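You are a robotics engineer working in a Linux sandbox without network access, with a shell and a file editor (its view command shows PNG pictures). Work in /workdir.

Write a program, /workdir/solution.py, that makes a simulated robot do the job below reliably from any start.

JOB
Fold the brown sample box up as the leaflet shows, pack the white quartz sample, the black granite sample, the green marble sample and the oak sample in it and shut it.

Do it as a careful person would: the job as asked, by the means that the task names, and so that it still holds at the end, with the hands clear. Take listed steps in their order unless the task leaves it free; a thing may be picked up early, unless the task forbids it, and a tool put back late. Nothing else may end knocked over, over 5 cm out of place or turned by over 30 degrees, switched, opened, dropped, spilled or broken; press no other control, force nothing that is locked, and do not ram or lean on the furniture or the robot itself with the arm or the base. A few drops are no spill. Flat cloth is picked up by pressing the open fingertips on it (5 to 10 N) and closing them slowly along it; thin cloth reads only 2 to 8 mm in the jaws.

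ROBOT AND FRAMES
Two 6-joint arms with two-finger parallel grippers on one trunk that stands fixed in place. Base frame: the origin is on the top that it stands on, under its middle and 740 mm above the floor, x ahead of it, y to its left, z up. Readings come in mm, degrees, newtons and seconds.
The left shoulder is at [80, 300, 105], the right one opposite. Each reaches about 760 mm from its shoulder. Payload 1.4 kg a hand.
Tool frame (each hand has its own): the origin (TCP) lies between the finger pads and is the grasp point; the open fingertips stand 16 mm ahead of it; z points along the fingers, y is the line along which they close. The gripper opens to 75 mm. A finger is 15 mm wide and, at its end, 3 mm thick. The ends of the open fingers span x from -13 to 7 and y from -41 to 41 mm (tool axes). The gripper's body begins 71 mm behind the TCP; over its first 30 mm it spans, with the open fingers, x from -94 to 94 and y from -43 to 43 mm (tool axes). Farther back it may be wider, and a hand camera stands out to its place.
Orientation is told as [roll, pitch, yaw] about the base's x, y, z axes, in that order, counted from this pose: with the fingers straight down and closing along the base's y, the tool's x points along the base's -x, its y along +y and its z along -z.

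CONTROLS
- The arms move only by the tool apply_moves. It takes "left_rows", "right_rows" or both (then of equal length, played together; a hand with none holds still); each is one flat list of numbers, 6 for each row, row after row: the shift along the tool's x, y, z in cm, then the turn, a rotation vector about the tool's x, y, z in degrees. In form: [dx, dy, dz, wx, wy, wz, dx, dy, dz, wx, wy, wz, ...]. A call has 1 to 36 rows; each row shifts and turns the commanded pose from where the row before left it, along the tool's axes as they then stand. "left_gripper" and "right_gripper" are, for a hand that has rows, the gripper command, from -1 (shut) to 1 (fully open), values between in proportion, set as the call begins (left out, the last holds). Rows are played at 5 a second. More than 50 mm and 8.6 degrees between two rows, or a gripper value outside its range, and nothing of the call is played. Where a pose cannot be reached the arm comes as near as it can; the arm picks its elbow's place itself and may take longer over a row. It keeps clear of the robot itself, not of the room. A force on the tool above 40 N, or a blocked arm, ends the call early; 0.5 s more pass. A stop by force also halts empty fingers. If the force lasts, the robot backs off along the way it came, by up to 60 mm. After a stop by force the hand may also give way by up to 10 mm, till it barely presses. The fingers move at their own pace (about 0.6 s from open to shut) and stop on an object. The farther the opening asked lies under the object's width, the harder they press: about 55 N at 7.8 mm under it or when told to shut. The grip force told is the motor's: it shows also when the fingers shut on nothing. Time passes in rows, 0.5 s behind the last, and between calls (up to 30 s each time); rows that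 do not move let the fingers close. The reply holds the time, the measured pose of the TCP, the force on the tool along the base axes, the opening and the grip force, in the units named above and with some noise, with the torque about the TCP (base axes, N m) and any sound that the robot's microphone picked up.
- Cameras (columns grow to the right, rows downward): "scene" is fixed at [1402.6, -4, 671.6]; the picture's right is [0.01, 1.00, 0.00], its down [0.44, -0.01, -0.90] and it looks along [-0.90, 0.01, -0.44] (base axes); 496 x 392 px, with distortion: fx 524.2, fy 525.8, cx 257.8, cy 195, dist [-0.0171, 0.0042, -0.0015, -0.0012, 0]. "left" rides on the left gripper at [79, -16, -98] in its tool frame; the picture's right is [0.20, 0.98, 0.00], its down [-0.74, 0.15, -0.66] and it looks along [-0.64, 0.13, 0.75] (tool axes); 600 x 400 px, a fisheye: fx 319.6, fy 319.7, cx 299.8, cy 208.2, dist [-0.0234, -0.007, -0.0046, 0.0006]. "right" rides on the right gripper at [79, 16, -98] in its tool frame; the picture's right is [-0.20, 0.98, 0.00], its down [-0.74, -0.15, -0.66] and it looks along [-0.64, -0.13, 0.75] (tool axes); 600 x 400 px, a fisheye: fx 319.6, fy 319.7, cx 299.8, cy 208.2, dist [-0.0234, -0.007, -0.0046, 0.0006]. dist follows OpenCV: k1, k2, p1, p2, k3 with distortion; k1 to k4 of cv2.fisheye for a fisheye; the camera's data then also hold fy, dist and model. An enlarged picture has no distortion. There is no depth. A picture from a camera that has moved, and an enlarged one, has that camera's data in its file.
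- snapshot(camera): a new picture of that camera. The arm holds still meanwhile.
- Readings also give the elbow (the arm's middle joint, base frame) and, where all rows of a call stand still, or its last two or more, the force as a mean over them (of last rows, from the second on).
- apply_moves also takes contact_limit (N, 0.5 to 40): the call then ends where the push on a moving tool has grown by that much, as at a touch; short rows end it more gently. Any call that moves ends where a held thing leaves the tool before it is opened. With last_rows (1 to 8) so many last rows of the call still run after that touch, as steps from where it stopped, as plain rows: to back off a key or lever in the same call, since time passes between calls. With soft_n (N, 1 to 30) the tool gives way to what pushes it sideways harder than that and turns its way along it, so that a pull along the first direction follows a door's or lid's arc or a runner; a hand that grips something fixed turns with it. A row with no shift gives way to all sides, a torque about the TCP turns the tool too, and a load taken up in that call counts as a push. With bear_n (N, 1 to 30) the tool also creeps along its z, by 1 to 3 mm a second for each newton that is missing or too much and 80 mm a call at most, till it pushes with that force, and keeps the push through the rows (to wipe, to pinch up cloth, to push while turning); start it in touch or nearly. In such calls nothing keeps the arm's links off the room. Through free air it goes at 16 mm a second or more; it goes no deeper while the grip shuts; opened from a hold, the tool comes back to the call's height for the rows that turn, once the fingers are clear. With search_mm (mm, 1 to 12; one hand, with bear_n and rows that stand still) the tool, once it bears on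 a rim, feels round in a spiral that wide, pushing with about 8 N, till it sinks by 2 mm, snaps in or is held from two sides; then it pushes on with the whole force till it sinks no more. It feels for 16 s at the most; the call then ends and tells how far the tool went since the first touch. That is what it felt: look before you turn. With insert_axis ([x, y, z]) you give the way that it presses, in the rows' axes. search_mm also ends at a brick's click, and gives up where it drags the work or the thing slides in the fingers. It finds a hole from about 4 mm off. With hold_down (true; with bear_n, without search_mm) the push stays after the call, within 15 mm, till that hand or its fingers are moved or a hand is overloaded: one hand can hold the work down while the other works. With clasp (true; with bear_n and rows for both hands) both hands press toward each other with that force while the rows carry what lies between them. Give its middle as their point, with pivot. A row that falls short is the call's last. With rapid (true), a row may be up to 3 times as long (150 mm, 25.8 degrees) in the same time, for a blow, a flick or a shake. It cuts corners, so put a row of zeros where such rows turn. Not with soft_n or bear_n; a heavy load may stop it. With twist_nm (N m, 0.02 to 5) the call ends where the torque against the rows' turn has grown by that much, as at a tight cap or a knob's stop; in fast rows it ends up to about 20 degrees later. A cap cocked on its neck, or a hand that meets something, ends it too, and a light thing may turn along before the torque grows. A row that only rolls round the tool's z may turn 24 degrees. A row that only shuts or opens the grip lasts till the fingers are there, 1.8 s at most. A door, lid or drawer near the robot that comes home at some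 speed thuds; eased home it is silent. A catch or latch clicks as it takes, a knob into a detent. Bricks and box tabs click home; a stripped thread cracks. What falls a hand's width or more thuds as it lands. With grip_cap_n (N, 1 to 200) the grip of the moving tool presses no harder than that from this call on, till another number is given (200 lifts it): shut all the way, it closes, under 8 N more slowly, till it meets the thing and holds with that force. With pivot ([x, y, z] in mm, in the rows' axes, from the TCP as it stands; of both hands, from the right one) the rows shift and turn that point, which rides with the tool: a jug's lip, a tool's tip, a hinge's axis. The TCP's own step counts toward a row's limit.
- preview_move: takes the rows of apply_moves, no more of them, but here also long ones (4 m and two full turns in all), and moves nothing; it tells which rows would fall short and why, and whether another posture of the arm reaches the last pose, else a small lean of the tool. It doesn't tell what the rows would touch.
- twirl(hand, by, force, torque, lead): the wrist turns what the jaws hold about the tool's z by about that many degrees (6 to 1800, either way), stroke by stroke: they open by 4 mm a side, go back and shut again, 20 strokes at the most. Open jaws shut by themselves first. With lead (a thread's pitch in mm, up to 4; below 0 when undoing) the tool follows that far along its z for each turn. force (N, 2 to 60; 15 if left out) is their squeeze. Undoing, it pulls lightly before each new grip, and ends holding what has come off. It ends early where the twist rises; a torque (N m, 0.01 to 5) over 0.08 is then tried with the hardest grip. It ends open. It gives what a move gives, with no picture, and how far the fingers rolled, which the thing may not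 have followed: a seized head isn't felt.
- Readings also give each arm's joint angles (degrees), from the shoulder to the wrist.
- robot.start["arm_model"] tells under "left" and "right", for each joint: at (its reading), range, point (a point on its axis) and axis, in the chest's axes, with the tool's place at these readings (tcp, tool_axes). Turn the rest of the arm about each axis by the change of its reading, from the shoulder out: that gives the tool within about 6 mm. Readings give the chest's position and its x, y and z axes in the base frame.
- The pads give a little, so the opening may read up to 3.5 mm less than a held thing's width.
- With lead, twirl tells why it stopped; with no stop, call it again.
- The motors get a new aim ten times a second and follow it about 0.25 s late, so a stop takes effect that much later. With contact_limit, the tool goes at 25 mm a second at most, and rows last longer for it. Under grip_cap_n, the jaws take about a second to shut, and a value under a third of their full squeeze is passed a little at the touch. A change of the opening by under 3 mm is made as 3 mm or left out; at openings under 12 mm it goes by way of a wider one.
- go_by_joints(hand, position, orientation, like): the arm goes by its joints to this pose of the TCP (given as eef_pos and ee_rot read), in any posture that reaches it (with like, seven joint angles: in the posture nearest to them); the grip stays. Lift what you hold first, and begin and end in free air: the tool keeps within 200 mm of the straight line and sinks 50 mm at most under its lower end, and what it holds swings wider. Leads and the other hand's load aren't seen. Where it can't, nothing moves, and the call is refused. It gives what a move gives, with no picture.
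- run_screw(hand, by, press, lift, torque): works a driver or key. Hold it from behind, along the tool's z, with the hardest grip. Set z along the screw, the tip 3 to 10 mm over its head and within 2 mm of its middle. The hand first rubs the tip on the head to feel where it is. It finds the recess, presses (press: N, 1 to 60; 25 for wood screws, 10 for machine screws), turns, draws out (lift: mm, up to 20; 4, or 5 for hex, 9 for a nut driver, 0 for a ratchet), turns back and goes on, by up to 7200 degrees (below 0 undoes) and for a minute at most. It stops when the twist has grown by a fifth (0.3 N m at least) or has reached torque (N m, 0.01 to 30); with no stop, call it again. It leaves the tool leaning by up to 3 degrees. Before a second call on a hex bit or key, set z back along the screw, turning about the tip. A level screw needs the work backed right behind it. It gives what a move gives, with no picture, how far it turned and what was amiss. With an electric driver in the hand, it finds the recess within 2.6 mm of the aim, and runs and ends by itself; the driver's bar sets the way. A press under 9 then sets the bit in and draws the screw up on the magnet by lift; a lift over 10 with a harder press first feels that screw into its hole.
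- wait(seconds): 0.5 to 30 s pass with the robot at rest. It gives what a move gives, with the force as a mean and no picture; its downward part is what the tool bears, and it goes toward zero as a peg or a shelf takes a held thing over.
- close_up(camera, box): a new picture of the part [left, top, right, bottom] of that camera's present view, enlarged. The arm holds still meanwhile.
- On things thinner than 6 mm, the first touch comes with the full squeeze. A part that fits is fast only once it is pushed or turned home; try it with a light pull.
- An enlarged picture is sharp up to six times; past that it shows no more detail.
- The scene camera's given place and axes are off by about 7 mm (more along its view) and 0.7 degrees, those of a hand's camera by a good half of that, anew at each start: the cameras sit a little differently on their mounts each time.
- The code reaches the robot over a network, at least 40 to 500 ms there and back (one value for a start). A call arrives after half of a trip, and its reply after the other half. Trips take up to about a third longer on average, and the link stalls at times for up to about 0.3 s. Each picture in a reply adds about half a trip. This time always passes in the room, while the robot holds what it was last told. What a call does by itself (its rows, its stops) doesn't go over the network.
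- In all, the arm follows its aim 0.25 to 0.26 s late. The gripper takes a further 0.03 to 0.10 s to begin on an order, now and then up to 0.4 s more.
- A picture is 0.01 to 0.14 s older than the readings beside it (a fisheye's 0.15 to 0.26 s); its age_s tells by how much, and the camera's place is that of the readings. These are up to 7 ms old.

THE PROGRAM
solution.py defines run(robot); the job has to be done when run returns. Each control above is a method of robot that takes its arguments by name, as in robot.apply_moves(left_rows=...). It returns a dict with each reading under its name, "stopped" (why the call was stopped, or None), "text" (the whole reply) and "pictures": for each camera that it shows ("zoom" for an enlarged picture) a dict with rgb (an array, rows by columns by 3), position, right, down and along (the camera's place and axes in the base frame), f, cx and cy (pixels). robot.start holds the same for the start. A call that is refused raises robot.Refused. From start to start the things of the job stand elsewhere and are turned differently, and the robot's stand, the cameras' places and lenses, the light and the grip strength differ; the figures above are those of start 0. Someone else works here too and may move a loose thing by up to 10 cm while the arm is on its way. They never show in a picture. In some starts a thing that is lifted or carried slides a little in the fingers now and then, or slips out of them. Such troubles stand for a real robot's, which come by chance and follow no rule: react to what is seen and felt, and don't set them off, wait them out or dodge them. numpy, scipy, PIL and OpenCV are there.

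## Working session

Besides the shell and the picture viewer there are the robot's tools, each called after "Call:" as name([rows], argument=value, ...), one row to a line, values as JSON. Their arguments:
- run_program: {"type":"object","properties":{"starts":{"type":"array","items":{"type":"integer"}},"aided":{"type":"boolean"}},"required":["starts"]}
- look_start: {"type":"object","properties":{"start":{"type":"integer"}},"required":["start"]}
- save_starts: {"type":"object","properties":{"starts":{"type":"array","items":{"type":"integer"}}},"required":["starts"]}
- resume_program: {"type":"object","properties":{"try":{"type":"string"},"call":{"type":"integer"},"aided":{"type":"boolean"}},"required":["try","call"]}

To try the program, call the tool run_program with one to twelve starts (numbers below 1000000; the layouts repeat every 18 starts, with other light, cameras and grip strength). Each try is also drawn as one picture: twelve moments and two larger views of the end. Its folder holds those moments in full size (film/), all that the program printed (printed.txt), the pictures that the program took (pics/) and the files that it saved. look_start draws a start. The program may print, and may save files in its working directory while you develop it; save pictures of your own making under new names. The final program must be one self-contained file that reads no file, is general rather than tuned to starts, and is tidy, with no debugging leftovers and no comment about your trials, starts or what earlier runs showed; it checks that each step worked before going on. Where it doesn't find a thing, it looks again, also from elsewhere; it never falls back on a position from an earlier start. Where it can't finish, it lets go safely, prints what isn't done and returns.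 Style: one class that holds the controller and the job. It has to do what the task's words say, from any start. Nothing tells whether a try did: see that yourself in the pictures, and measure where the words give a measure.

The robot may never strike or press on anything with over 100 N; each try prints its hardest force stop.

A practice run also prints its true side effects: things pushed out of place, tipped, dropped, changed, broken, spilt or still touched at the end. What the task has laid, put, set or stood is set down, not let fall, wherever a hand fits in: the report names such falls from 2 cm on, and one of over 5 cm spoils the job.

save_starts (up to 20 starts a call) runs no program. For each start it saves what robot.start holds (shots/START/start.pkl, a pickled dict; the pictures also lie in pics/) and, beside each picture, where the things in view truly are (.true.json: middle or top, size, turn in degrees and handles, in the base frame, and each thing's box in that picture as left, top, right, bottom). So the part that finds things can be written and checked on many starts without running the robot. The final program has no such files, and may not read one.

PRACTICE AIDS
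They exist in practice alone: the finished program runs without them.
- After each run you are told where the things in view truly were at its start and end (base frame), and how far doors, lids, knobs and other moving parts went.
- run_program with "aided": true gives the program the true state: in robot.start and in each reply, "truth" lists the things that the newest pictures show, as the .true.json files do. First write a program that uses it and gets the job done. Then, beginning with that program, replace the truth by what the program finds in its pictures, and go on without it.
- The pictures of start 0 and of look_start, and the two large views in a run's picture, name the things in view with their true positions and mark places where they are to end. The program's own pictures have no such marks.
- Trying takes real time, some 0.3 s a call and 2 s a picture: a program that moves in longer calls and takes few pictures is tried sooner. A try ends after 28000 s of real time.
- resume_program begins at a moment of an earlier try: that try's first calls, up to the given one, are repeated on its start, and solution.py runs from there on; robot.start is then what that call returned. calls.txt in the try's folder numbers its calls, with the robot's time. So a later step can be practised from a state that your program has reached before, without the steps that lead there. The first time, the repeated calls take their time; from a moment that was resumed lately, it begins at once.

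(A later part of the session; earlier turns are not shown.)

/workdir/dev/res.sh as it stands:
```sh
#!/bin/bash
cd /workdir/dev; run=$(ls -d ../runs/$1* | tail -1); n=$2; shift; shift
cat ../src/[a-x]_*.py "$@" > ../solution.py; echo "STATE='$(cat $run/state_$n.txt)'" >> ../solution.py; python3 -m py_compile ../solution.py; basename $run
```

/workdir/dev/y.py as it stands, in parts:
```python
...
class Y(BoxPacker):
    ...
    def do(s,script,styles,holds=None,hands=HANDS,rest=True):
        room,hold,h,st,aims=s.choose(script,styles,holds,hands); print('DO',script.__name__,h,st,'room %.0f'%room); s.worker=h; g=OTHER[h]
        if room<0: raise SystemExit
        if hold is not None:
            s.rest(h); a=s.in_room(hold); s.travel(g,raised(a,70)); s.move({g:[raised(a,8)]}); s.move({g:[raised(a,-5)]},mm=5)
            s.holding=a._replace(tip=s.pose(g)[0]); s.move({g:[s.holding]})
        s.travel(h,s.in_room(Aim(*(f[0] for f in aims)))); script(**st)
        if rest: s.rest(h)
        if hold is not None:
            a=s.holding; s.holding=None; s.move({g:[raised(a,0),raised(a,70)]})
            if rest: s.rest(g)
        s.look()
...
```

```bash
cd /workdir; cat dev/vis.py dev/cal.py dev/util.py dev/sheet.py; cat dev/e22.py dev/e23.py dev/e24.py
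```

```text
from scipy.optimize import least_squares
from scipy import ndimage as ni
def project(cam,P):
    d=np.asarray(P,float)-np.asarray(cam['position'])
    x=d@np.asarray(cam['right']); y=d@np.asarray(cam['down']); z=d@np.asarray(cam['along'])
    f=cam['f']; fy=cam.get('fy',f); m=cam.get('model')
    if m=='fisheye':
        r=np.hypot(x,y)+1e-9; t=np.arctan2(r,z); k=cam['dist']; t2=t*t
        td=t*(1+t2*(k[0]+t2*(k[1]+t2*(k[2]+t2*k[3])))); a=x/r*td; b=y/r*td; bad=t>1.1
    else:
        zz=np.maximum(z,1e-3); a=x/zz; b=y/zz; bad=(z<=1)|(a*a+b*b>2)
        if m=='radial':
            k=cam['dist']; r2=a*a+b*b; s=1+r2*(k[0]+r2*(k[1]+r2*k[4]))
            a,b=a*s+2*k[2]*a*b+k[3]*(r2+2*a*a), b*s+k[2]*(r2+2*b*b)+2*k[3]*a*b
    return np.stack([np.where(bad,-1e4,cam['cx']+f*a),np.where(bad,-1e4,cam['cy']+fy*b)],-1)
def moved(cam,x,piv):
    c=dict(cam); R=Ro.from_rotvec(np.radians(x[3:6])).as_matrix()
    c['position']=piv+R@(cam['position']-piv)+x[:3]
    for k in('right','down','along'): c[k]=R@cam[k]
    return c
HALF_OUT=[[(0,-175.5),(23,-175.5)],[(26,-178.7),(58,-178.7)],[(61,-175.5),(71.7,-175.5),(71.7,-133)],[(79,-131.7),(111,-131.7),(122.3,-113),(122.3,-75)],[(124.3,-72),(124.3,72)],[(122.5,75),(122.5,110),(113,129.3),(80,129.3)],
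 [(84,134),(101,152),(111,176),(111,245),(72,259)],[(66,269),(55,307),(0,307)]]
HALF_CREASE=[[(76.5,-70),(76.5,70)],[(0,76.5),(72,76.5)],[(80,73.2),(120,73.2)],[(80,-73.2),(120,-73.2)],[(0,124.5),(68,124.5)],[(71.8,137),(71.8,255)],[(0,267.7),(64,267.7)],[(0,-76.5),(22,-76.5)],
 [(77.3,78),(77.3,122)],[(77.1,-78),(77.1,-122)],[(26,-69.3),(58,-69.3)],[(0,-124.5),(72,-124.5)],[(0,-131.2),(72,-131.2)]]
def flat_points(step=9):
    P=[];T=[];K=[];I=[];n=0
    for kind,ls in ((0,HALF_OUT),(1,HALF_CREASE)):
        for l in ls:
            for a,c in zip(l,l[1:]):
                a=np.array(a,float);c=np.array(c,float);L=np.linalg.norm(c-a);m=max(1,round(L/step))
                for sx in (1,-1):
                    for t in (np.arange(m)+.5)/m:
                        P.append([*((a+(c-a)*t)*[sx,1]),3]); T.append([*((c-a)/L*[sx,1]),0]); K.append(kind); I.append(n)
                n+=1
    return np.array(P),np.array(T),np.array(K),np.array(I)
def responses(cam):
    """oriented edge and dark-line strength, 12 directions"""
    rgb=cam['rgb'].astype(np.float32); lg=np.log(rgb+12)
    ch=np.stack([lg.mean(-1),2.5*(lg[...,0]-lg[...,2])/2,4*(lg[...,1]-(lg[...,0]*.7+lg[...,2]*.3))],-1).astype(np.float32)
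    E=[];Rg=[]
    y,x=np.mgrid[-9:10,-9:10]
    for a in np.arange(12)*np.pi/12:
        n=x*np.cos(a)+y*np.sin(a); t=-x*np.sin(a)+y*np.cos(a)
        k1=n*np.exp(-n*n/2/1.1**2-t*t/2/3.5**2); k1/=abs(k1).sum()/2
        g=np.exp(-n*n/2/1.8**2-t*t/2/3.5**2); k2=(n*n/1.8**2-1)*g; k2-=g*k2.sum()/g.sum(); k2/=abs(k2).sum()/2
        E.append(np.linalg.norm(cv2.filter2D(ch,-1,k1.astype(np.float32)),axis=-1)); Rg.append(cv2.filter2D(ch[...,0],-1,k2.astype(np.float32)))
    v=rgb.max(-1); dark=(v<0.42*np.percentile(v,75)).astype(np.uint8)
    dark=cv2.dilate(cv2.morphologyEx(dark,cv2.MORPH_OPEN,np.ones((8,8))),np.ones((13,13)))
    return np.array([E,np.maximum(Rg,0)]),dark
def fit_pose(cam,P,T,K,piv,sig=(6,3),coarse=True,resp=None):
    F,dark=resp or responses(cam); H,Wd=dark.shape
    S=F/(F+np.array([.09,.035],np.float32)[:,None,None,None]); S=S*S
    def look(x):
        c=moved(cam,x,piv); uv=project(c,P); t=project(c,P+T)-uv; n=np.stack([-t[:,1],t[:,0]],1); n/=np.linalg.norm(n,axis=1)[:,None]+1e-9
        return uv,n,np.round(np.arctan2(n[:,1],n[:,0])/np.pi*12).astype(int)%12
    def inside(uv): return (uv[...,0]>3)&(uv[...,0]<Wd-4)&(uv[...,1]>3)&(uv[...,1]<H-4)
    def idx(uv): return np.round(uv[...,1]).astype(int).clip(0,H-1),np.round(uv[...,0]).astype(int).clip(0,Wd-1)
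    sg=np.repeat(sig,3).astype(float)
    def refine(x,ranges):
        for rng in ranges:
            uv,n,o=look(x); s=np.arange(-rng,rng+.1,.5); q=uv[:,None]+n[:,None]*s[None,:,None]
            v,u=idx(q); ok=inside(q).all(1)&(dark[idx(uv)]==0)
            r=ni.map_coordinates(S.reshape(24,H,Wd),[np.broadcast_to((K*12+o)[:,None],v.shape),q[...,1],q[...,0]],order=1)*(1-dark[v,u])
            k=(r*np.exp(-.5*(s/rng/1.2)**2)).argmax(1); w=r[np.arange(len(k)),k]*ok*(k>0)*(k<len(s)-1); tgt=uv+n*s[k][:,None]
            m=w>.06
            if m.sum()<6: return x,0,0,np.zeros((6,6))
            Pm,tm,nm,wm=P[m],tgt[m],n[m],np.sqrt(w[m])
            for it in range(4):
                e=lambda x:((project(moved(cam,x,piv),Pm)-tm)*nm).sum(1).clip(-50,50)
                e0=e(x); J=np.stack([(e(x+.01*d)-e0)/.01 for d in np.eye(6)],1)
                ww=wm**2/(1+(e0/max(1,rng/4))**2)**1.5
                x=x-np.linalg.solve((J.T*ww)@J+np.diag(1/sg**2),(J.T*ww)@e0+x/sg**2)
        good=(w[m]*np.exp(-.5*(e(x)/1.0)**2)).sum()
        return x,good-.5*((x/sg)**2).sum(),good/max(1,ok.sum()),(J.T*ww)@J
    starts=[np.zeros(6)]
    if coarse:
        rs=np.random.RandomState(0); X=rs.randn(6000,6)*sg*1.1
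        uv,n,o=look(np.zeros(6)); ok=inside(uv); J=np.stack([(look(d*.1)[0]-uv)/.1 for d in np.eye(6)],-1)[ok]
        Sb=np.array([[cv2.GaussianBlur(cv2.dilate(a,np.ones((5,5))),(0,0),2) for a in b] for b in S]); Sb=(Sb-Sb.mean(1,keepdims=True)*.7)*(1-dark)
        q=uv[ok]+np.einsum('pij,nj->npi',J,X); v,u=idx(q); sc=(Sb[K[ok],o[ok],v,u]*inside(q)).sum(1)
        starts+=list(X[np.argsort(-sc)[:8]])
    out=max((refine(x,(10,6,4)) for x in starts),key=lambda r:r[1])
    return refine(out[0],(4,3,3))
def overlay(cam,P,K=None,sc=1):
    im=cv2.resize(cam['rgb'],None,fx=sc,fy=sc,interpolation=cv2.INTER_CUBIC)
    for i,(u,v) in enumerate(project(cam,P)):
        if u>0: cv2.circle(im,(int(((u+.5)*sc-.5)*8),int(((v+.5)*sc-.5)*8)),8,(0,0,255) if K is None or K[i]==0 else (255,0,0),-1,shift=3)
    return im
def warp(cam,P,img=None):
    uv=project(cam,P).astype(np.float32)
    return cv2.remap(cam['rgb'] if img is None else img,uv[...,0],uv[...,1],cv2.INTER_LINEAR)
def mount_shift(cam,p,R,opening):
    """shift (tool axes) of the camera's place that puts the fingertips where the picture shows them"""
    tips=[];seen=[]
    for sy in (-1,1):
        y0=sy*(opening/2+1.5); zs=np.arange(-20,42,.25); ys=np.arange(-18,18,.25)+y0
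        Z,Y=np.meshgrid(zs,ys,indexing='ij'); Q=np.stack([0*Y+7,Y,Z],-1)@R.T+p
        g=cv2.GaussianBlur(warp(cam,Q).astype(np.float32).mean(-1),(0,0),1)
        lo,hi=np.percentile(g[:20],8),np.median(g[-40:])
        if hi<1.7*lo: return None
        n,lab=cv2.connectedComponents((g<(lo+hi)/2).astype(np.uint8)); m=lab==np.bincount(lab[:5][lab[:5]>0]).argmax()
        top=np.nonzero(m.sum(1)>=6)[0].max()
        if top>len(zs)-8 or m[top-12].sum()>40: return None
        tips.append(np.array([7,y0,16.5])@R.T+p); seen.append(project(cam,np.array([7,ys[m[top-5]].mean(),zs[top]])@R.T+p))
    res=lambda s:np.r_[(project(dict(cam,position=cam['position']+R@s),np.array(tips))-seen).ravel()/.6,s/3]
    return least_squares(res,np.zeros(3)).x
class Cal(Dev):
    """commands and poses in the true frame"""
    def __init__(s,robot):
        s.x=np.zeros(15); s.C=np.diag(np.r_[[1.5,1,1,1.5,2,2.5]*2,1,1,.5]**2); s.mount={h:None for h in SY}
        s.robot=robot; s.r=robot.start; s.things={}; s.note(robot.start); s.raw={h:s.read(h) for h in SY}; s.calls=0
    def off(s,h): return s.x[:6] if h=='left' else s.x[6:12]
    def read(s,h): return Dev.pose(s,h)
    def true(s,h,p,R,off=None): return fk(h,ik(h,p,R)+(s.off(h) if off is None else off))
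    def toraw(s,h,p,R):
        q=ik(h,p,R)
        if q is None: raise RuntimeError(f'unreachable {h} {p}')
        return fk(h,q-s.off(h))
    def pose(s,h): return s.true(h,*s.read(h))
    @property
    def cmd(s): return {h:s.true(h,*s.raw[h]) for h in SY}
    def sync(s):
        for h in SY:
            p,R=s.read(h); s.note(s.robot.go_by_joints(hand=h,position=[float(v) for v in p+[0,0,10]],orientation=[float(v) for v in to_rpy(R)])); s.raw[h]=(p+[0,0,10],R)
    def move(s,left=None,right=None,mm=30,deg=7,grip=None,hold=0,**kw):
        ways={h:[s.toraw(h,*x) for x in s.steps(h,w if isinstance(w,list) else [w],mm,deg)] for h,w in (('left',left),('right',right)) if w is not None}
        n=max(len(w) for w in ways.values())+hold
        for h,w in ways.items():
            w+=[w[-1]]*(n-len(w)); m=min(margin(h,*x) for x in w)
            if m<0: print('UNREACHABLE',h,m,[ik(h,*x) for x in w if margin(h,*x)<0][:1])
        for a in range(0,n,36):
            args={}
            for h,w in ways.items():
                p,R=s.raw[h]; rows=[]
                for q,Q in w[a:a+36]:
                    rows+=list(R.T@(q-p)/10)+list(rotvec(R.T@Q)); p,R=q,Q
                args[h+'_rows']=[round(float(v),4) for v in rows]; s.raw[h]=(p,R)
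                if grip and h in grip: args[h+'_gripper']=float(grip[h]/37.5-1)
            r=s.note(s.robot.apply_moves(**args,**kw))
            if 'short' in r['text']: print([l for l in r['text'].split('\n') if 'short' in l])
            if r['stopped']:
                for h in ways: s.raw[h]=s.read(h)
                break
        return r
    def jmove(s,h,p,R,**kw):
        a,b=ik(h,*s.cmd[h]),ik(h,p,R); n=int(max(abs(b-a))/4)+1; p0=s.cmd[h][0]
        return s.move(**{h:[(p0+(p-p0)*k/n,fk(h,a+(b-a)*k/n)[1]) for k in range(1,n+1)]},**kw)
    def boxframe(s):
        b=s.things['box']; s.x[12:]=[*b['centre'][:2],b['yaw']]
    @property
    def yaw(s): return s.x[14]
    @property
    def B(s): return rot('z',s.x[14])
    @property
    def b(s): return np.r_[s.x[12:14],0]
    def camera(s,h,pic,x=None):
        p,R=s.read(h); pt,Rt=s.true(h,p,R); D=Rt@R.T; m=s.mount[h] if s.mount[h] is not None else np.zeros(3)
        return dict(pic,position=pt+D@(pic['position']-p)+Rt@m,**{k:D@pic[k] for k in ('right','down','along')})
    def calibrate(s,h,poses):
        shots=[]
        for p,R in poses:
            s.jmove(h,p,R,hold=1); r=s.snap(h); shots.append((r['pictures'][h],s.r))
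        pic=dict(shots[-1][0],rgb=np.max([a['rgb'] for a,b in shots],0))
        s.mount[h]=mount_shift(pic,*s.read(h),s.r[h+'_opening']); print('mount',s.mount[h])
        for k,(pic,r) in enumerate(shots):
            s.r=r; s.see(h,wide=k==0,pic=pic)
    def see(s,h,keep=None,wide=False,pic=None):
        pic=pic or s.snap(h)['pictures'][h]
        P,T,K,I=flat_points()
        if keep is not None: m=keep(P); P,T,K=P[m],T[m],K[m]
        cam=s.camera(h,pic); p,R=s.pose(h); q=ik(h,*s.read(h))
        x,sc,fr,H=fit_pose(cam,P@s.B.T+s.b,T@s.B.T,K,p,sig=(7,3) if wide else (4,1.5))
        def pred(y):
            pp,RR=fk(h,q+(y[:6] if h=='left' else y[6:12])); Z=s.B@rot('z',y[14]).T
            return np.r_[Z@(pp-np.r_[y[12:14],0])+s.b-p,rotvec(Z@RR@R.T)]
        J=np.stack([pred(s.x+.01*e)/.01 for e in np.eye(15)],1)
        N=np.linalg.inv(H/4+np.eye(6)*1e-4)+np.diag([.7,.7,.7,.3,.3,.3])**2
        G=s.C@J.T@np.linalg.inv(J@s.C@J.T+N); s.x=s.x+G@x; s.C=s.C-G@J@s.C
        print('see',h,x,round(sc),round(fr,2),'off',s.off(h),'box',s.x[12:])
    def loc(s,h,off=TIP,tag=''):
        p,R=s.pose(h); c,C=s.cmd[h]
        print(tag,h[0],'t',s.r['time_s'],'tip',(p+R@off-s.b)@s.B,'cmd',(c+C@off-s.b)@s.B,'drot',rotvec(R@C.T)@s.B,'F',np.array(s.r[h+'_wrist_force'])@s.B,'op',s.r[h+'_opening'])
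    def angles(s,tag=''): print('   ',tag,{k:round(v['now']) for k,v in s.things.items() if 'now' in v and abs(v['now'])>0.5},'box',s.things['box']['centre'],s.things['box']['yaw'],s.things['box']['tilt'])
import numpy as np, cv2, json, pickle
def project(cam,P):
    P=np.asarray(P,float); d=P-np.asarray(cam['position'])
    x=d@np.asarray(cam['right']); y=d@np.asarray(cam['down']); z=d@np.asarray(cam['along'])
    f=cam['f']; fy=cam.get('fy',f); m=cam.get('model')
    if m=='fisheye':
        r=np.hypot(x,y)+1e-9; t=np.arctan2(r,z); k=cam['dist']; t2=t*t
        td=t*(1+t2*(k[0]+t2*(k[1]+t2*(k[2]+t2*k[3])))); a=x/r*td; b=y/r*td
        bad=t>1.25
    else:
        zz=np.maximum(z,1e-3); a=x/zz; b=y/zz; bad=(z<=1)|(a*a+b*b>2)
        if m=='radial':
            k=cam['dist']; r2=a*a+b*b; s=1+r2*(k[0]+r2*(k[1]+r2*k[4]))
            a,b=a*s+2*k[2]*a*b+k[3]*(r2+2*a*a), b*s+k[2]*(r2+2*b*b)+2*k[3]*a*b
    u=np.where(bad,-1e4,cam['cx']+f*a); v=np.where(bad,-1e4,cam['cy']+fy*b)
    return np.stack([u,v],-1)
def warp(cam,P):
    uv=project(cam,P).astype(np.float32)
    return cv2.remap(cam['rgb'],uv[...,0],uv[...,1],cv2.INTER_CUBIC)
def start(i): return pickle.load(open(f'/workdir/shots/{i}/start.pkl','rb'))
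def truth(i):
    th={}
    for c in ['scene','left','right']:
        for t in json.load(open(f'/workdir/shots/{i}/pics/000_{c}.true.json'))['things']: th[t['name']]=t
    return th
def loadpic(path):
    from PIL import Image
    c=json.load(open(path[:-4]+'.json')); c['rgb']=np.array(Image.open(path).convert('RGB')); return c
import sys,glob
from PIL import Image,ImageDraw
run=sorted(glob.glob('/workdir/runs/'+sys.argv[1]+'*'))[-1]
pat=sys.argv[2] if len(sys.argv)>2 else ''
fs=[f for f in sorted(glob.glob(run+'/pics/*.png')) if '000_' not in f and any(p in f.split('/')[-1] for p in pat.split(','))]
sl=sys.argv[3] if len(sys.argv)>3 else ':'
fs=eval('fs['+sl+']')
cols=int(sys.argv[4]) if len(sys.argv)>4 else 3
w=1500//cols; h=int(w*0.72)
W=Image.new('RGB',(w*cols,h*((len(fs)+cols-1)//cols)))
for k,f in enumerate(fs):
    i=Image.open(f).convert('RGB'); s=min(w/i.width,h/i.height); i=i.resize((int(i.width*s),int(i.height*s)),Image.LANCZOS)
    ImageDraw.Draw(i).text((3,3),f.split('/')[-1][:-4],fill=(255,255,0)); W.paste(i,(w*(k%cols),h*(k//cols)))
W.save('/workdir/pics/tmp.png'); print(len(fs))
MOCK=False
def fake(d,place=None,**a):
    if not MOCK: return
    if place: d.things['box'].update(centre=[*place[:2],2],yaw=place[2])
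    for k,v in a.items(): d.things[k.replace('_',' ')]={'now':v}
    d.look()
def scan(robot):
    d=Y(robot); fake(d,back_wall=48)
    H=d.presses([(0,-35),(-35,-35),(35,-35),(0,0)],leans=(0,30))
    for yaw in (50,70,90,110,130):
      for x,y in ((300,0),(360,0),(420,0),(300,-80),(360,-80),(420,-80),(300,80),(360,80)):
        r=[d.choose(d.fold_wing,[dict(sx=sx,rise=r) for r in (50,65,80)],H,place=(x,y,yaw)) for sx in (-1,1)]
        b=d.choose(d.raise_back,WALL_STYLES,None,place=(x,y,yaw))
        print(yaw,x,y,[(round(o[0]),o[2][0],o[3]['rise']) for o in r],round(b[0]),b[2:4])
def run(robot):
    d=Y(robot); d.hide=('LFE','RFE','IW','WT','LS','RS','FW'); d.rest()
    d.do(d.shift_box,[dict(w,to=(350,-60,80)) for w in WALL_STYLES]); fake(d,(350,-60,80))
    for sx,wait in ((-1,0),(1,3)):
        d.do(d.fold_ear,[dict(sx=sx,sy=1,flip=f,first=45,shut=5,wait=wait) for f in (1,-1)],d.presses([(-35*sx,-30),(0,-30)]))
    d.mark('ears')
    d.do(d.raise_back,WALL_STYLES); fake(d,back_wall=48); d.zoom()
    d.do(d.shift_box,[dict(w,to=(410,-70,130)) for w in WALL_STYLES]); fake(d,(410,-70,130)); d.mark('raised'); d.zoom()
    for sx in (-1,1):
        d.do(d.fold_wing,[dict(sx=sx,rise=r) for r in (50,65,80)],d.presses([(0,-35),(-35,-35),(35,-35),(0,0)]))
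    d.mark('wings'); d.zoom()
MOCK=False
def fake(d,place=None,**a):
    if not MOCK: return
    if place: d.things['box'].update(centre=[*place[:2],2],yaw=place[2])
    for k,v in a.items(): d.things[k.replace('_',' ')]={'now':v}
    d.look()
def scan(robot):
    d=Y(robot); fake(d,back_wall=44)
    H=d.presses([(0,-45),(0,-10),(40,-45),(-40,-45)],leans=(0,30))
    for yaw in (120,130,140,150,165):
      for x,y in ((330,60),(390,60),(330,0),(390,0),(450,0),(390,-60),(450,-60)):
        r=[d.choose(d.fold_wing,[dict(sx=sx,rise=r,tau=t,end=142) for r in (44,60) for t in (15,)],H,place=(x,y,yaw)) for sx in (-1,1)]
        r+=[d.choose(d.fold_flap,[dict(way=w,tau=t,low=4,end=112) for w in (1,-1) for t in (0,20,40)],H,place=(x,y,yaw))]
        r+=[d.choose(d.pinch_flap,[dict(way=w,tau=t) for w in (1,-1) for t in (0,20,40)],H,place=(x,y,yaw))]
        print(yaw,x,y,*[f"{round(o[0])} {o[2][0]} {list(o[3].values())} |" if o[0]>-10 else '- |' for o in r])
def why(robot):
    d=Y(robot); fake(d,back_wall=44)
    for place in ((390,0,145),(390,0,110),(390,0,180)):
      for st in (dict(way=1,tau=0),dict(way=-1,tau=0),dict(way=-1,tau=30),dict(way=1,tau=30)):
        aims=d.rehearse(d.fold_flap,dict(st,low=4,end=112)); a=carried(aims,*frame_of(place)); r,b,k=bulk('right',a); q=inverse('right',a.tip,a.axes)
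        print(place,st,[(int(r[i]),int(gap_to_robot(b[i]))) for i in (0,1,14,-1)],q[1],q[14])
def run(robot):
    d=Y(robot); d.hide=('LFE','RFE','IW','WT','LS','RS','FW','LBE','RBE')
    d.do(d.shift_box,[dict(w,to=(400,-40,110)) for w in WALL_STYLES]); fake(d,(400,-40,110))
    d.do(d.raise_back,WALL_STYLES); fake(d,back_wall=44)
    d.do(d.shift_box,[dict(w,to=(405,-25,145)) for w in WALL_STYLES]); fake(d,(405,-25,145)); d.zoom(); d.look(); d.mark('raised')
    H=lambda:d.presses([(0,-45),(0,-10)],leans=(0,30))
    for sx,e in ((-1,142),(1,150)):
        d.do(d.fold_wing,[dict(sx=sx,rise=r,tau=15,end=e) for r in (44,60)],H())
    d.zoom(); d.look(); d.mark('wings')
    d.do(d.fold_flap,[dict(way=w,tau=t,low=4,end=112) for w in (1,-1) for t in (0,20)],H()); d.zoom(); d.look(); d.mark('flap')
    d.do(d.pinch_flap,[dict(way=w,tau=t) for w in (1,-1) for t in (0,20)],H()); d.zoom(); d.look(); d.mark('pinched')
def run(robot):
    d=Y(robot); d.hide=('LFE','RFE','IW','WT','LS','RS','FW','LBE','RBE')
    d.do(d.push_flap,[dict(head=h,lean=l) for h in (0,180) for l in (0,15)],d.presses([(0,-45),(0,-10)],leans=(0,30))); d.zoom(); d.look(); d.mark('flap'); fake(d,lid_flap=100)
    d.do(d.shift_box,[dict(w,to=(375,15,150)) for w in WALL_STYLES]); fake(d,(375,15,150)); d.zoom(); d.look()
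    for n,p in zip(('white quartz sample','black granite sample','green marble sample','oak sample'),((-30,28),(30,28),(-30,-26),(30,-26))): d.pack(n,p)
    d.rest(); d.zoom(); d.look(); d.mark('packed')
    d.do(d.close,[dict(head=h,lean=l) for h in (0,180,90,270) for l in (45,55)])
def why(robot):
    d=Y(robot)
    for place in ((370,0,140),(400,0,140),(370,0,120),(370,30,160)):
      for st in [dict(head=h,lean=l) for h in (0,180,90,270) for l in (45,)]:
        aims=d.rehearse(d.close,st); a=carried(aims,*frame_of(place)); r,b,k=bulk('right',a); q=inverse('right',a.tip,a.axes)
        print(place,st,r.astype(int)[::2],gap_to_robot(b).astype(int)[:6])
```

```bash
cd /workdir; ls runs | tail -12; cat runs/051_start6/printed.txt | tail -30; ls runs/051_start6 runs/051_start6/pics; ls pics | head -50
```

```text
040_start6
041_start6
042_start6
043_start6
044_start6
045_start6
046_start6
047_start6
048_start6
049_start6
050_start6
051_start6
DO push_wing right {'sx': 1, 'head': 270, 'lean': 0} room 49
push    r 53,206,24 e1,1,1 F-2,-0,-3 op0 | LS=91 RS=91 BW=5 lid=-2 RLW=132 LLW=93 flap=100 | 381 6 1 150 0 
push    r 48,205,12 e2,0,0 F-0,-0,-5 op0 | LS=91 RS=91 BW=5 RLW=159 LLW=93 flap=100 | 381 6 1 150 0 
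off     r 83,200,91 e1,-1,-1 F-0,-0,1 op0 | LS=91 RS=91 BW=5 RLW=91 LLW=93 flap=100 | 381 6 1 150 0 
MARK wings 393
DO close right {'head': 270, 'lean': 45} room 7
STOPPED stopped in row 4 (right hand): the force on the tool passed its limit at 40 N (the readings are from after the stop); the commanded pose is now the measured one
Traceback (most recent call last):
  File "solution.py", line 662, in run
    d.do(d.close,[dict(head=h,lean=l) for h in (0,180,90,270) for l in (38,45)],rest=False)
    ~~~~^^^^^^^^^^^^^^^^^^^^^^^^^^^^^^^^^^^^^^^^^^^^^^^^^^^^^^^^^^^^^^^^^^^^^^^^^^^^^^^^^^^
  File "solution.py", line 544, in do
    s.travel(h,s.in_room(Aim(*(f[0] for f in aims)))); script(**st)
                                                       ~~~~~~^^^^^^
  File "solution.py", line 635, in close
    s.work(P(be,0,25,d=190)); s.work(P(be,0,-22,d=170),P(be,0,-14,d=140)); s.rep('under')
                              ~~~~~~^^^^^^^^^^^^^^^^^^^^^^^^^^^^^^^^^^^^^
  File "solution.py", line 483, in work
    self.move(ways, mm, still)
    ~~~~~~~~~^^^^^^^^^^^^^^^^^
  File "solution.py", line 374, in move
    self.play(poses)
    ~~~~~~~~~^^^^^^^
  File "solution.py", line 404, in play
    raise RuntimeError(reply['stopped'] or 'a move fell short')
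RuntimeError: stopped in row 4 (right hand): the force on the tool passed its limit at 40 N (the readings are from after the stop); the commanded pose is now the measured one
runs/051_start6:
calls.txt
film
film.png
pics
printed.txt
solution.py
state_393.txt

runs/051_start6/pics:
432_zoom.json
432_zoom.png
462_zoom.json
462_zoom.png
all0.png
all1.png
blank.png
leaf.png
mosaic_raw.png
tmp.png
tmp2.png
```

View /workdir/start0/pics/000_scene.png

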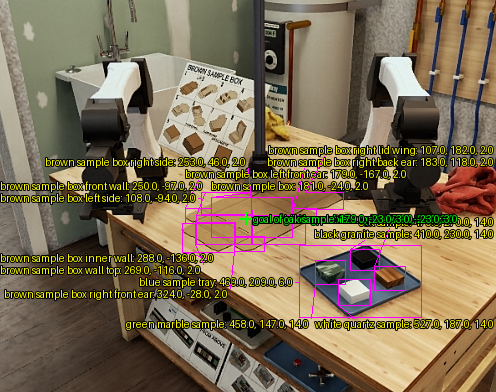

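```bash
cd /workdir/dev; sed -i 's/if room<0: raise SystemExit/if room<-15: raise SystemExit/' y.py; cat > e25.py <<'E'
def run(robot):
    d=Y(robot); d.hide=('LFE','RFE','IW','WT','FW','LBE','RBE')
    d.do(d.close,[dict(head=180,lean=l) for l in (36,42)],rest=False)
E
./res.sh 051 393 y.py fake.py e25.py; python3 mock.py; cat ../runs/050_start6/printed.txt | head -40
```

```text
051_start6
DO close right {'head': 180, 'lean': 36} room -2
MARK pressed 408
DO close right {'head': 180, 'lean': 30} room 9
under   r 1,253,3 e1,5,-0 F0,-4,-4 op0 | LS=91 RS=91 BW=5 lid=-2 RLW=84 LLW=83 flap=100 | 391 21 2 149 0 
up      r 0,81,171 e0,2,-0 F0,-1,-0 op0 | LS=91 RS=91 BW=76 lid=8 RLW=84 LLW=83 flap=100 | 394 24 2 148 0 
shut    r 1,21,156 e1,3,-0 F0,-1,-0 op0 | LS=91 RS=91 BW=91 lid=18 RLW=84 LLW=83 flap=100 | 394 24 2 148 0 
shut    r 1,-17,133 e1,-1,3 F-0,-1,-1 op0 | LS=91 RS=91 BW=91 lid=40 RLW=84 LLW=83 flap=100 | 394 24 2 148 0 
shut    r 0,-34,129 e0,-1,27 F0,-4,-7 op0 | LS=91 RS=91 BW=91 lid=41 RLW=84 LLW=83 flap=100 | 402 38 2 149 0 
shut    r 0,-38,128 e0,3,45 F1,-6,-12 op0 | LS=91 RS=91 BW=91 lid=41 RLW=83 LLW=82 flap=100 | 404 42 2 149 0 
shut    r 1,-39,126 e1,5,60 F1,-9,-17 op0 | LS=91 RS=91 BW=91 lid=41 RLW=81 LLW=81 flap=100 | 404 42 2 149 0 
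shut    r 1,-40,125 e1,5,74 F1,-11,-21 op0 | LS=91 RS=90 BW=91 lid=41 RLW=80 LLW=80 flap=100 | 404 42 2 149 0 
press   r 1,-41,121 e1,4,69 F1,-12,-24 op0 | LS=91 RS=89 BW=91 lid=41 RLW=76 LLW=75 flap=100 | 404 42 2 149 0 
press   r 1,-40,116 e1,5,64 F1,-12,-30 op0 | LS=91 RS=88 BW=91 lid=42 RLW=76 LLW=75 flap=100 | 404 42 1 149 0 
MARK pressed 379
off     r 2,-7,233 e2,16,102 F2,-30,-24 op0 | LS=91 RS=89 BW=42 lid=19 RLW=76 LLW=75 flap=100 | 404 42 2 148 0 
later   r 2,-7,232 e2,17,101 F2,-30,-24 op0 | LS=91 RS=89 BW=42 lid=19 RLW=76 LLW=75 flap=100 | 404 42 2 148 0 
['right hand out of reach, approached as far as the arm can: row 14 (row 14: joint 4 at its end (1 is at the shoulder); short by 9.0 mm and 1.0 degrees)']
Traceback (most recent call last):
  File "solution.py", line 652, in run
    d.do(d.close,[dict(head=h,lean=l) for h in (0,180,90,270) for l in (30,38,45)])
    ~~~~^^^^^^^^^^^^^^^^^^^^^^^^^^^^^^^^^^^^^^^^^^^^^^^^^^^^^^^^^^^^^^^^^^^^^^^^^^^
  File "solution.py", line 545, in do
    if rest: s.rest(h)
             ~~~~~~^^^
  File "solution.py", line 449, in rest
    self.travel(hand, REST[hand]._replace(jaws=self.aim[hand].jaws))
    ~~~~~~~~~~~^^^^^^^^^^^^^^^^^^^^^^^^^^^^^^^^^^^^^^^^^^^^^^^^^^^^^
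  File "solution.py", line 444, in travel
    self.move({hand: best[1]}, mm=48)
    ~~~~~~~~~^^^^^^^^^^^^^^^^^^^^^^^^
  File "solution.py", line 374, in move
    self.play(poses)
    ~~~~~~~~~^^^^^^^
  File "solution.py", line 404, in play
    raise RuntimeError(reply['stopped'] or 'a move fell short')
RuntimeError: a move fell short
```

Call:
resume_program(try="runs/051_start6", call=393, aided=true)

```text
start 6: the program ran to its end; ended at 812 s after 18 calls; force stops 0; side effects: sample box lid is still touched; picture: runs/052_start6/film.png
truly, at the start (base frame, mm): brown sample box middle [239.0, -90.0, 2.0], turned 73.0 degrees; white quartz sample middle [400.0, 159.0, 14.0], turned -176.0 degrees; brown sample box inside top [237.0, -89.0, 3.0], turned 73.0 degrees; black granite sample middle [308.0, 244.0, 14.0], turned -176.0 degrees; green marble sample middle [321.0, 148.0, 14.0], turned -168.0 degrees; oak sample middle [388.0, 254.0, 14.0], turned -175.0 degrees; blue sample tray middle [354.0, 201.0, 6.0], turned -172.0 degrees; brown sample box left front ear middle [307.0, -216.0, 2.0], turned to -0.0 degrees (shut 90.0, open 0.0); brown sample box inner wall middle [387.0, -135.0, 2.0], turned to -0.0 degrees (shut 90.0, open 0.0); brown sample box wall top middle [361.0, -127.0, 2.0], turned to -0.0 degrees (shut 90.0, open 0.0); brown sample box front wall middle [335.0, -119.0, 2.0], turned to -0.0 degrees (shut 90.0, open 0.0); brown sample box left side middle [209.0, -186.0, 2.0], turned to -0.0 degrees (shut 90.0, open 0.0); brown sample box right front ear middle [366.0, -24.0, 2.0], turned to -0.0 degrees (shut 90.0, open 0.0); brown sample box right side middle [268.0, 6.0, 2.0], turned to -0.0 degrees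 (shut 90.0, open 0.0); brown sample box left back ear middle [114.0, -157.0, 2.0], turned to 0.0 degrees (shut 90.0, open 0.0); brown sample box right back ear middle [172.0, 35.0, 2.0], turned to 0.0 degrees (shut 90.0, open 0.0)
truly, at the end (base frame, mm): brown sample box middle [392.0, 21.0, 2.0], turned 148.0 degrees; white quartz sample middle [400.0, -22.0, 13.0], turned -119.0 degrees; brown sample box inside top [391.0, 19.0, 3.0], turned 148.0 degrees; black granite sample middle [351.0, 14.0, 13.0], turned -32.0 degrees; green marble sample middle [427.0, 29.0, 13.0], turned -121.0 degrees; oak sample middle [378.0, 59.0, 13.0], turned 149.0 degrees; brown sample box lid flap middle [409.0, 48.0, 126.0], turned to 98.5 degrees (shut 90.0, open 0.0); brown sample box lid middle [375.0, -7.0, 96.0], turned to 59.9 degrees (shut 90.0, open 0.0); brown sample box right lid wing middle [321.0, 43.0, 84.0], turned to 91.0 degrees (shut 90.0, open 0.0); brown sample box left lid wing middle [443.0, -32.0, 84.0], turned to 93.1 degrees (shut 90.0, open 0.0); brown sample box wall top middle [430.0, 83.0, 50.0], turned to 83.6 degrees (shut 90.0, open 0.0); brown sample box right side middle [327.0, 60.0, 26.0], turned to 91.0 degrees (shut 90.0, open 0.0); brown sample box inner wall middle [428.0, 80.0, 27.0], turned to 95.5 degrees (shut 90.0, open 0.0); brown sample box back wall middle [349.0, -49.0, 25.0], turned to 79.0 degrees (shut 90.0, open 0.0); brown sample box right back ear middle [312.0, -16.0, 25.0], turned to 91.2 degrees (shut 90.0, open 0.0); brown sample box front wall middle [432.0, 86.0, 26.0], turned to 89.4 degrees (shut 90.0, open 0.0)
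truly, parts that move: brown sample box left front ear turns from 90 (shut) to 0 (open) degrees: -0 at the start, -0 to 89.6 on the way, 89.6 at the end; brown sample box inner wall turns from 90 (shut) to 0 (open) degrees: -0 at the start, -0 to 95.5 on the way, 95.5 at the end; brown sample box wall top turns from 90 (shut) to 0 (open) degrees: -0 at the start, -0 to 83.6 on the way, 83.6 at the end; brown sample box front wall turns from 90 (shut) to 0 (open) degrees: -0 at the start, -0 to 89.4 on the way, 89.4 at the end; brown sample box left side turns from 90 (shut) to 0 (open) degrees: -0 at the start, -0 to 91.2 on the way, 91.1 at the end; brown sample box right front ear turns from 90 (shut) to 0 (open) degrees: -0 at the start, -0 to 89.6 on the way, 89.6 at the end; brown sample box right side turns from 90 (shut) to 0 (open) degrees: -0 at the start, -0 to 91.2 on the way, 91 at the end; brown sample box left back ear turns from 90 (shut) to 0 (open) degrees: 0 at the start, 0 to 90.1 on the way, 90.1 at the end
DO close right {'head': 180, 'lean': 36} room -2
under   r 1,268,3 e1,3,-0 F0,-4,-3 op0 | LS=91 RS=91 BW=5 lid=-2 RLW=91 LLW=93 flap=100 | 383 9 2 149 0 
up      r 2,83,170 e2,4,-2 F0,-1,-0 op0 | LS=91 RS=91 BW=77 lid=8 RLW=91 LLW=93 flap=100 | 392 21 2 148 0 
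shut    r 1,20,157 e1,3,1 F0,-1,-1 op0 | LS=91 RS=91 BW=91 lid=20 RLW=91 LLW=93 flap=100 | 392 21 2 148 0 
shut    r 0,-17,134 e0,-1,4 F0,-1,-1 op0 | LS=91 RS=91 BW=90 lid=42 RLW=91 LLW=93 flap=100 | 392 21 2 148 0 
shut    r -0,-37,109 e-0,-4,6 F0,-1,-1 op0 | LS=91 RS=91 BW=90 lid=58 RLW=91 LLW=93 flap=100 | 392 21 2 148 0 
shut    r -1,-46,89 e-1,-5,6 F0,-0,-1 op0 | LS=91 RS=91 BW=90 lid=68 RLW=91 LLW=93 flap=100 | 392 21 2 148 0 
shut    r -1,-51,73 e-1,-7,7 F0,-0,-1 op0 | LS=91 RS=91 BW=90 lid=76 RLW=91 LLW=93 flap=100 | 392 21 2 148 0 
shut    r -1,-53,59 e-1,-8,8 F0,-0,-1 op0 | LS=91 RS=91 BW=90 lid=84 RLW=91 LLW=93 flap=100 | 392 21 2 148 0 
press   r -1,-53,42 e-1,-8,-10 F-0,0,-1 op0 | LS=91 RS=91 BW=90 lid=92 RLW=91 LLW=93 flap=100 | 392 21 2 148 0 
press   r -1,-53,40 e-1,-7,-11 F-0,-0,-8 op0 | LS=91 RS=91 BW=90 lid=92 RLW=91 LLW=93 flap=100 | 392 21 2 148 0 
MARK pressed 408
off     r 1,-22,130 e1,2,-1 F-0,-1,-0 op0 | LS=91 RS=91 BW=79 lid=60 RLW=91 LLW=93 flap=98 | 392 21 2 148 0 
later   r 1,-22,130 e1,2,-1 F-0,-0,0 op0 | LS=91 RS=91 BW=79 lid=60 RLW=91 LLW=93 flap=98 | 392 21 2 148 0
```

```bash
cd /workdir; python3 dev/sheet.py 052 zoom : 2
```

```text
5
```

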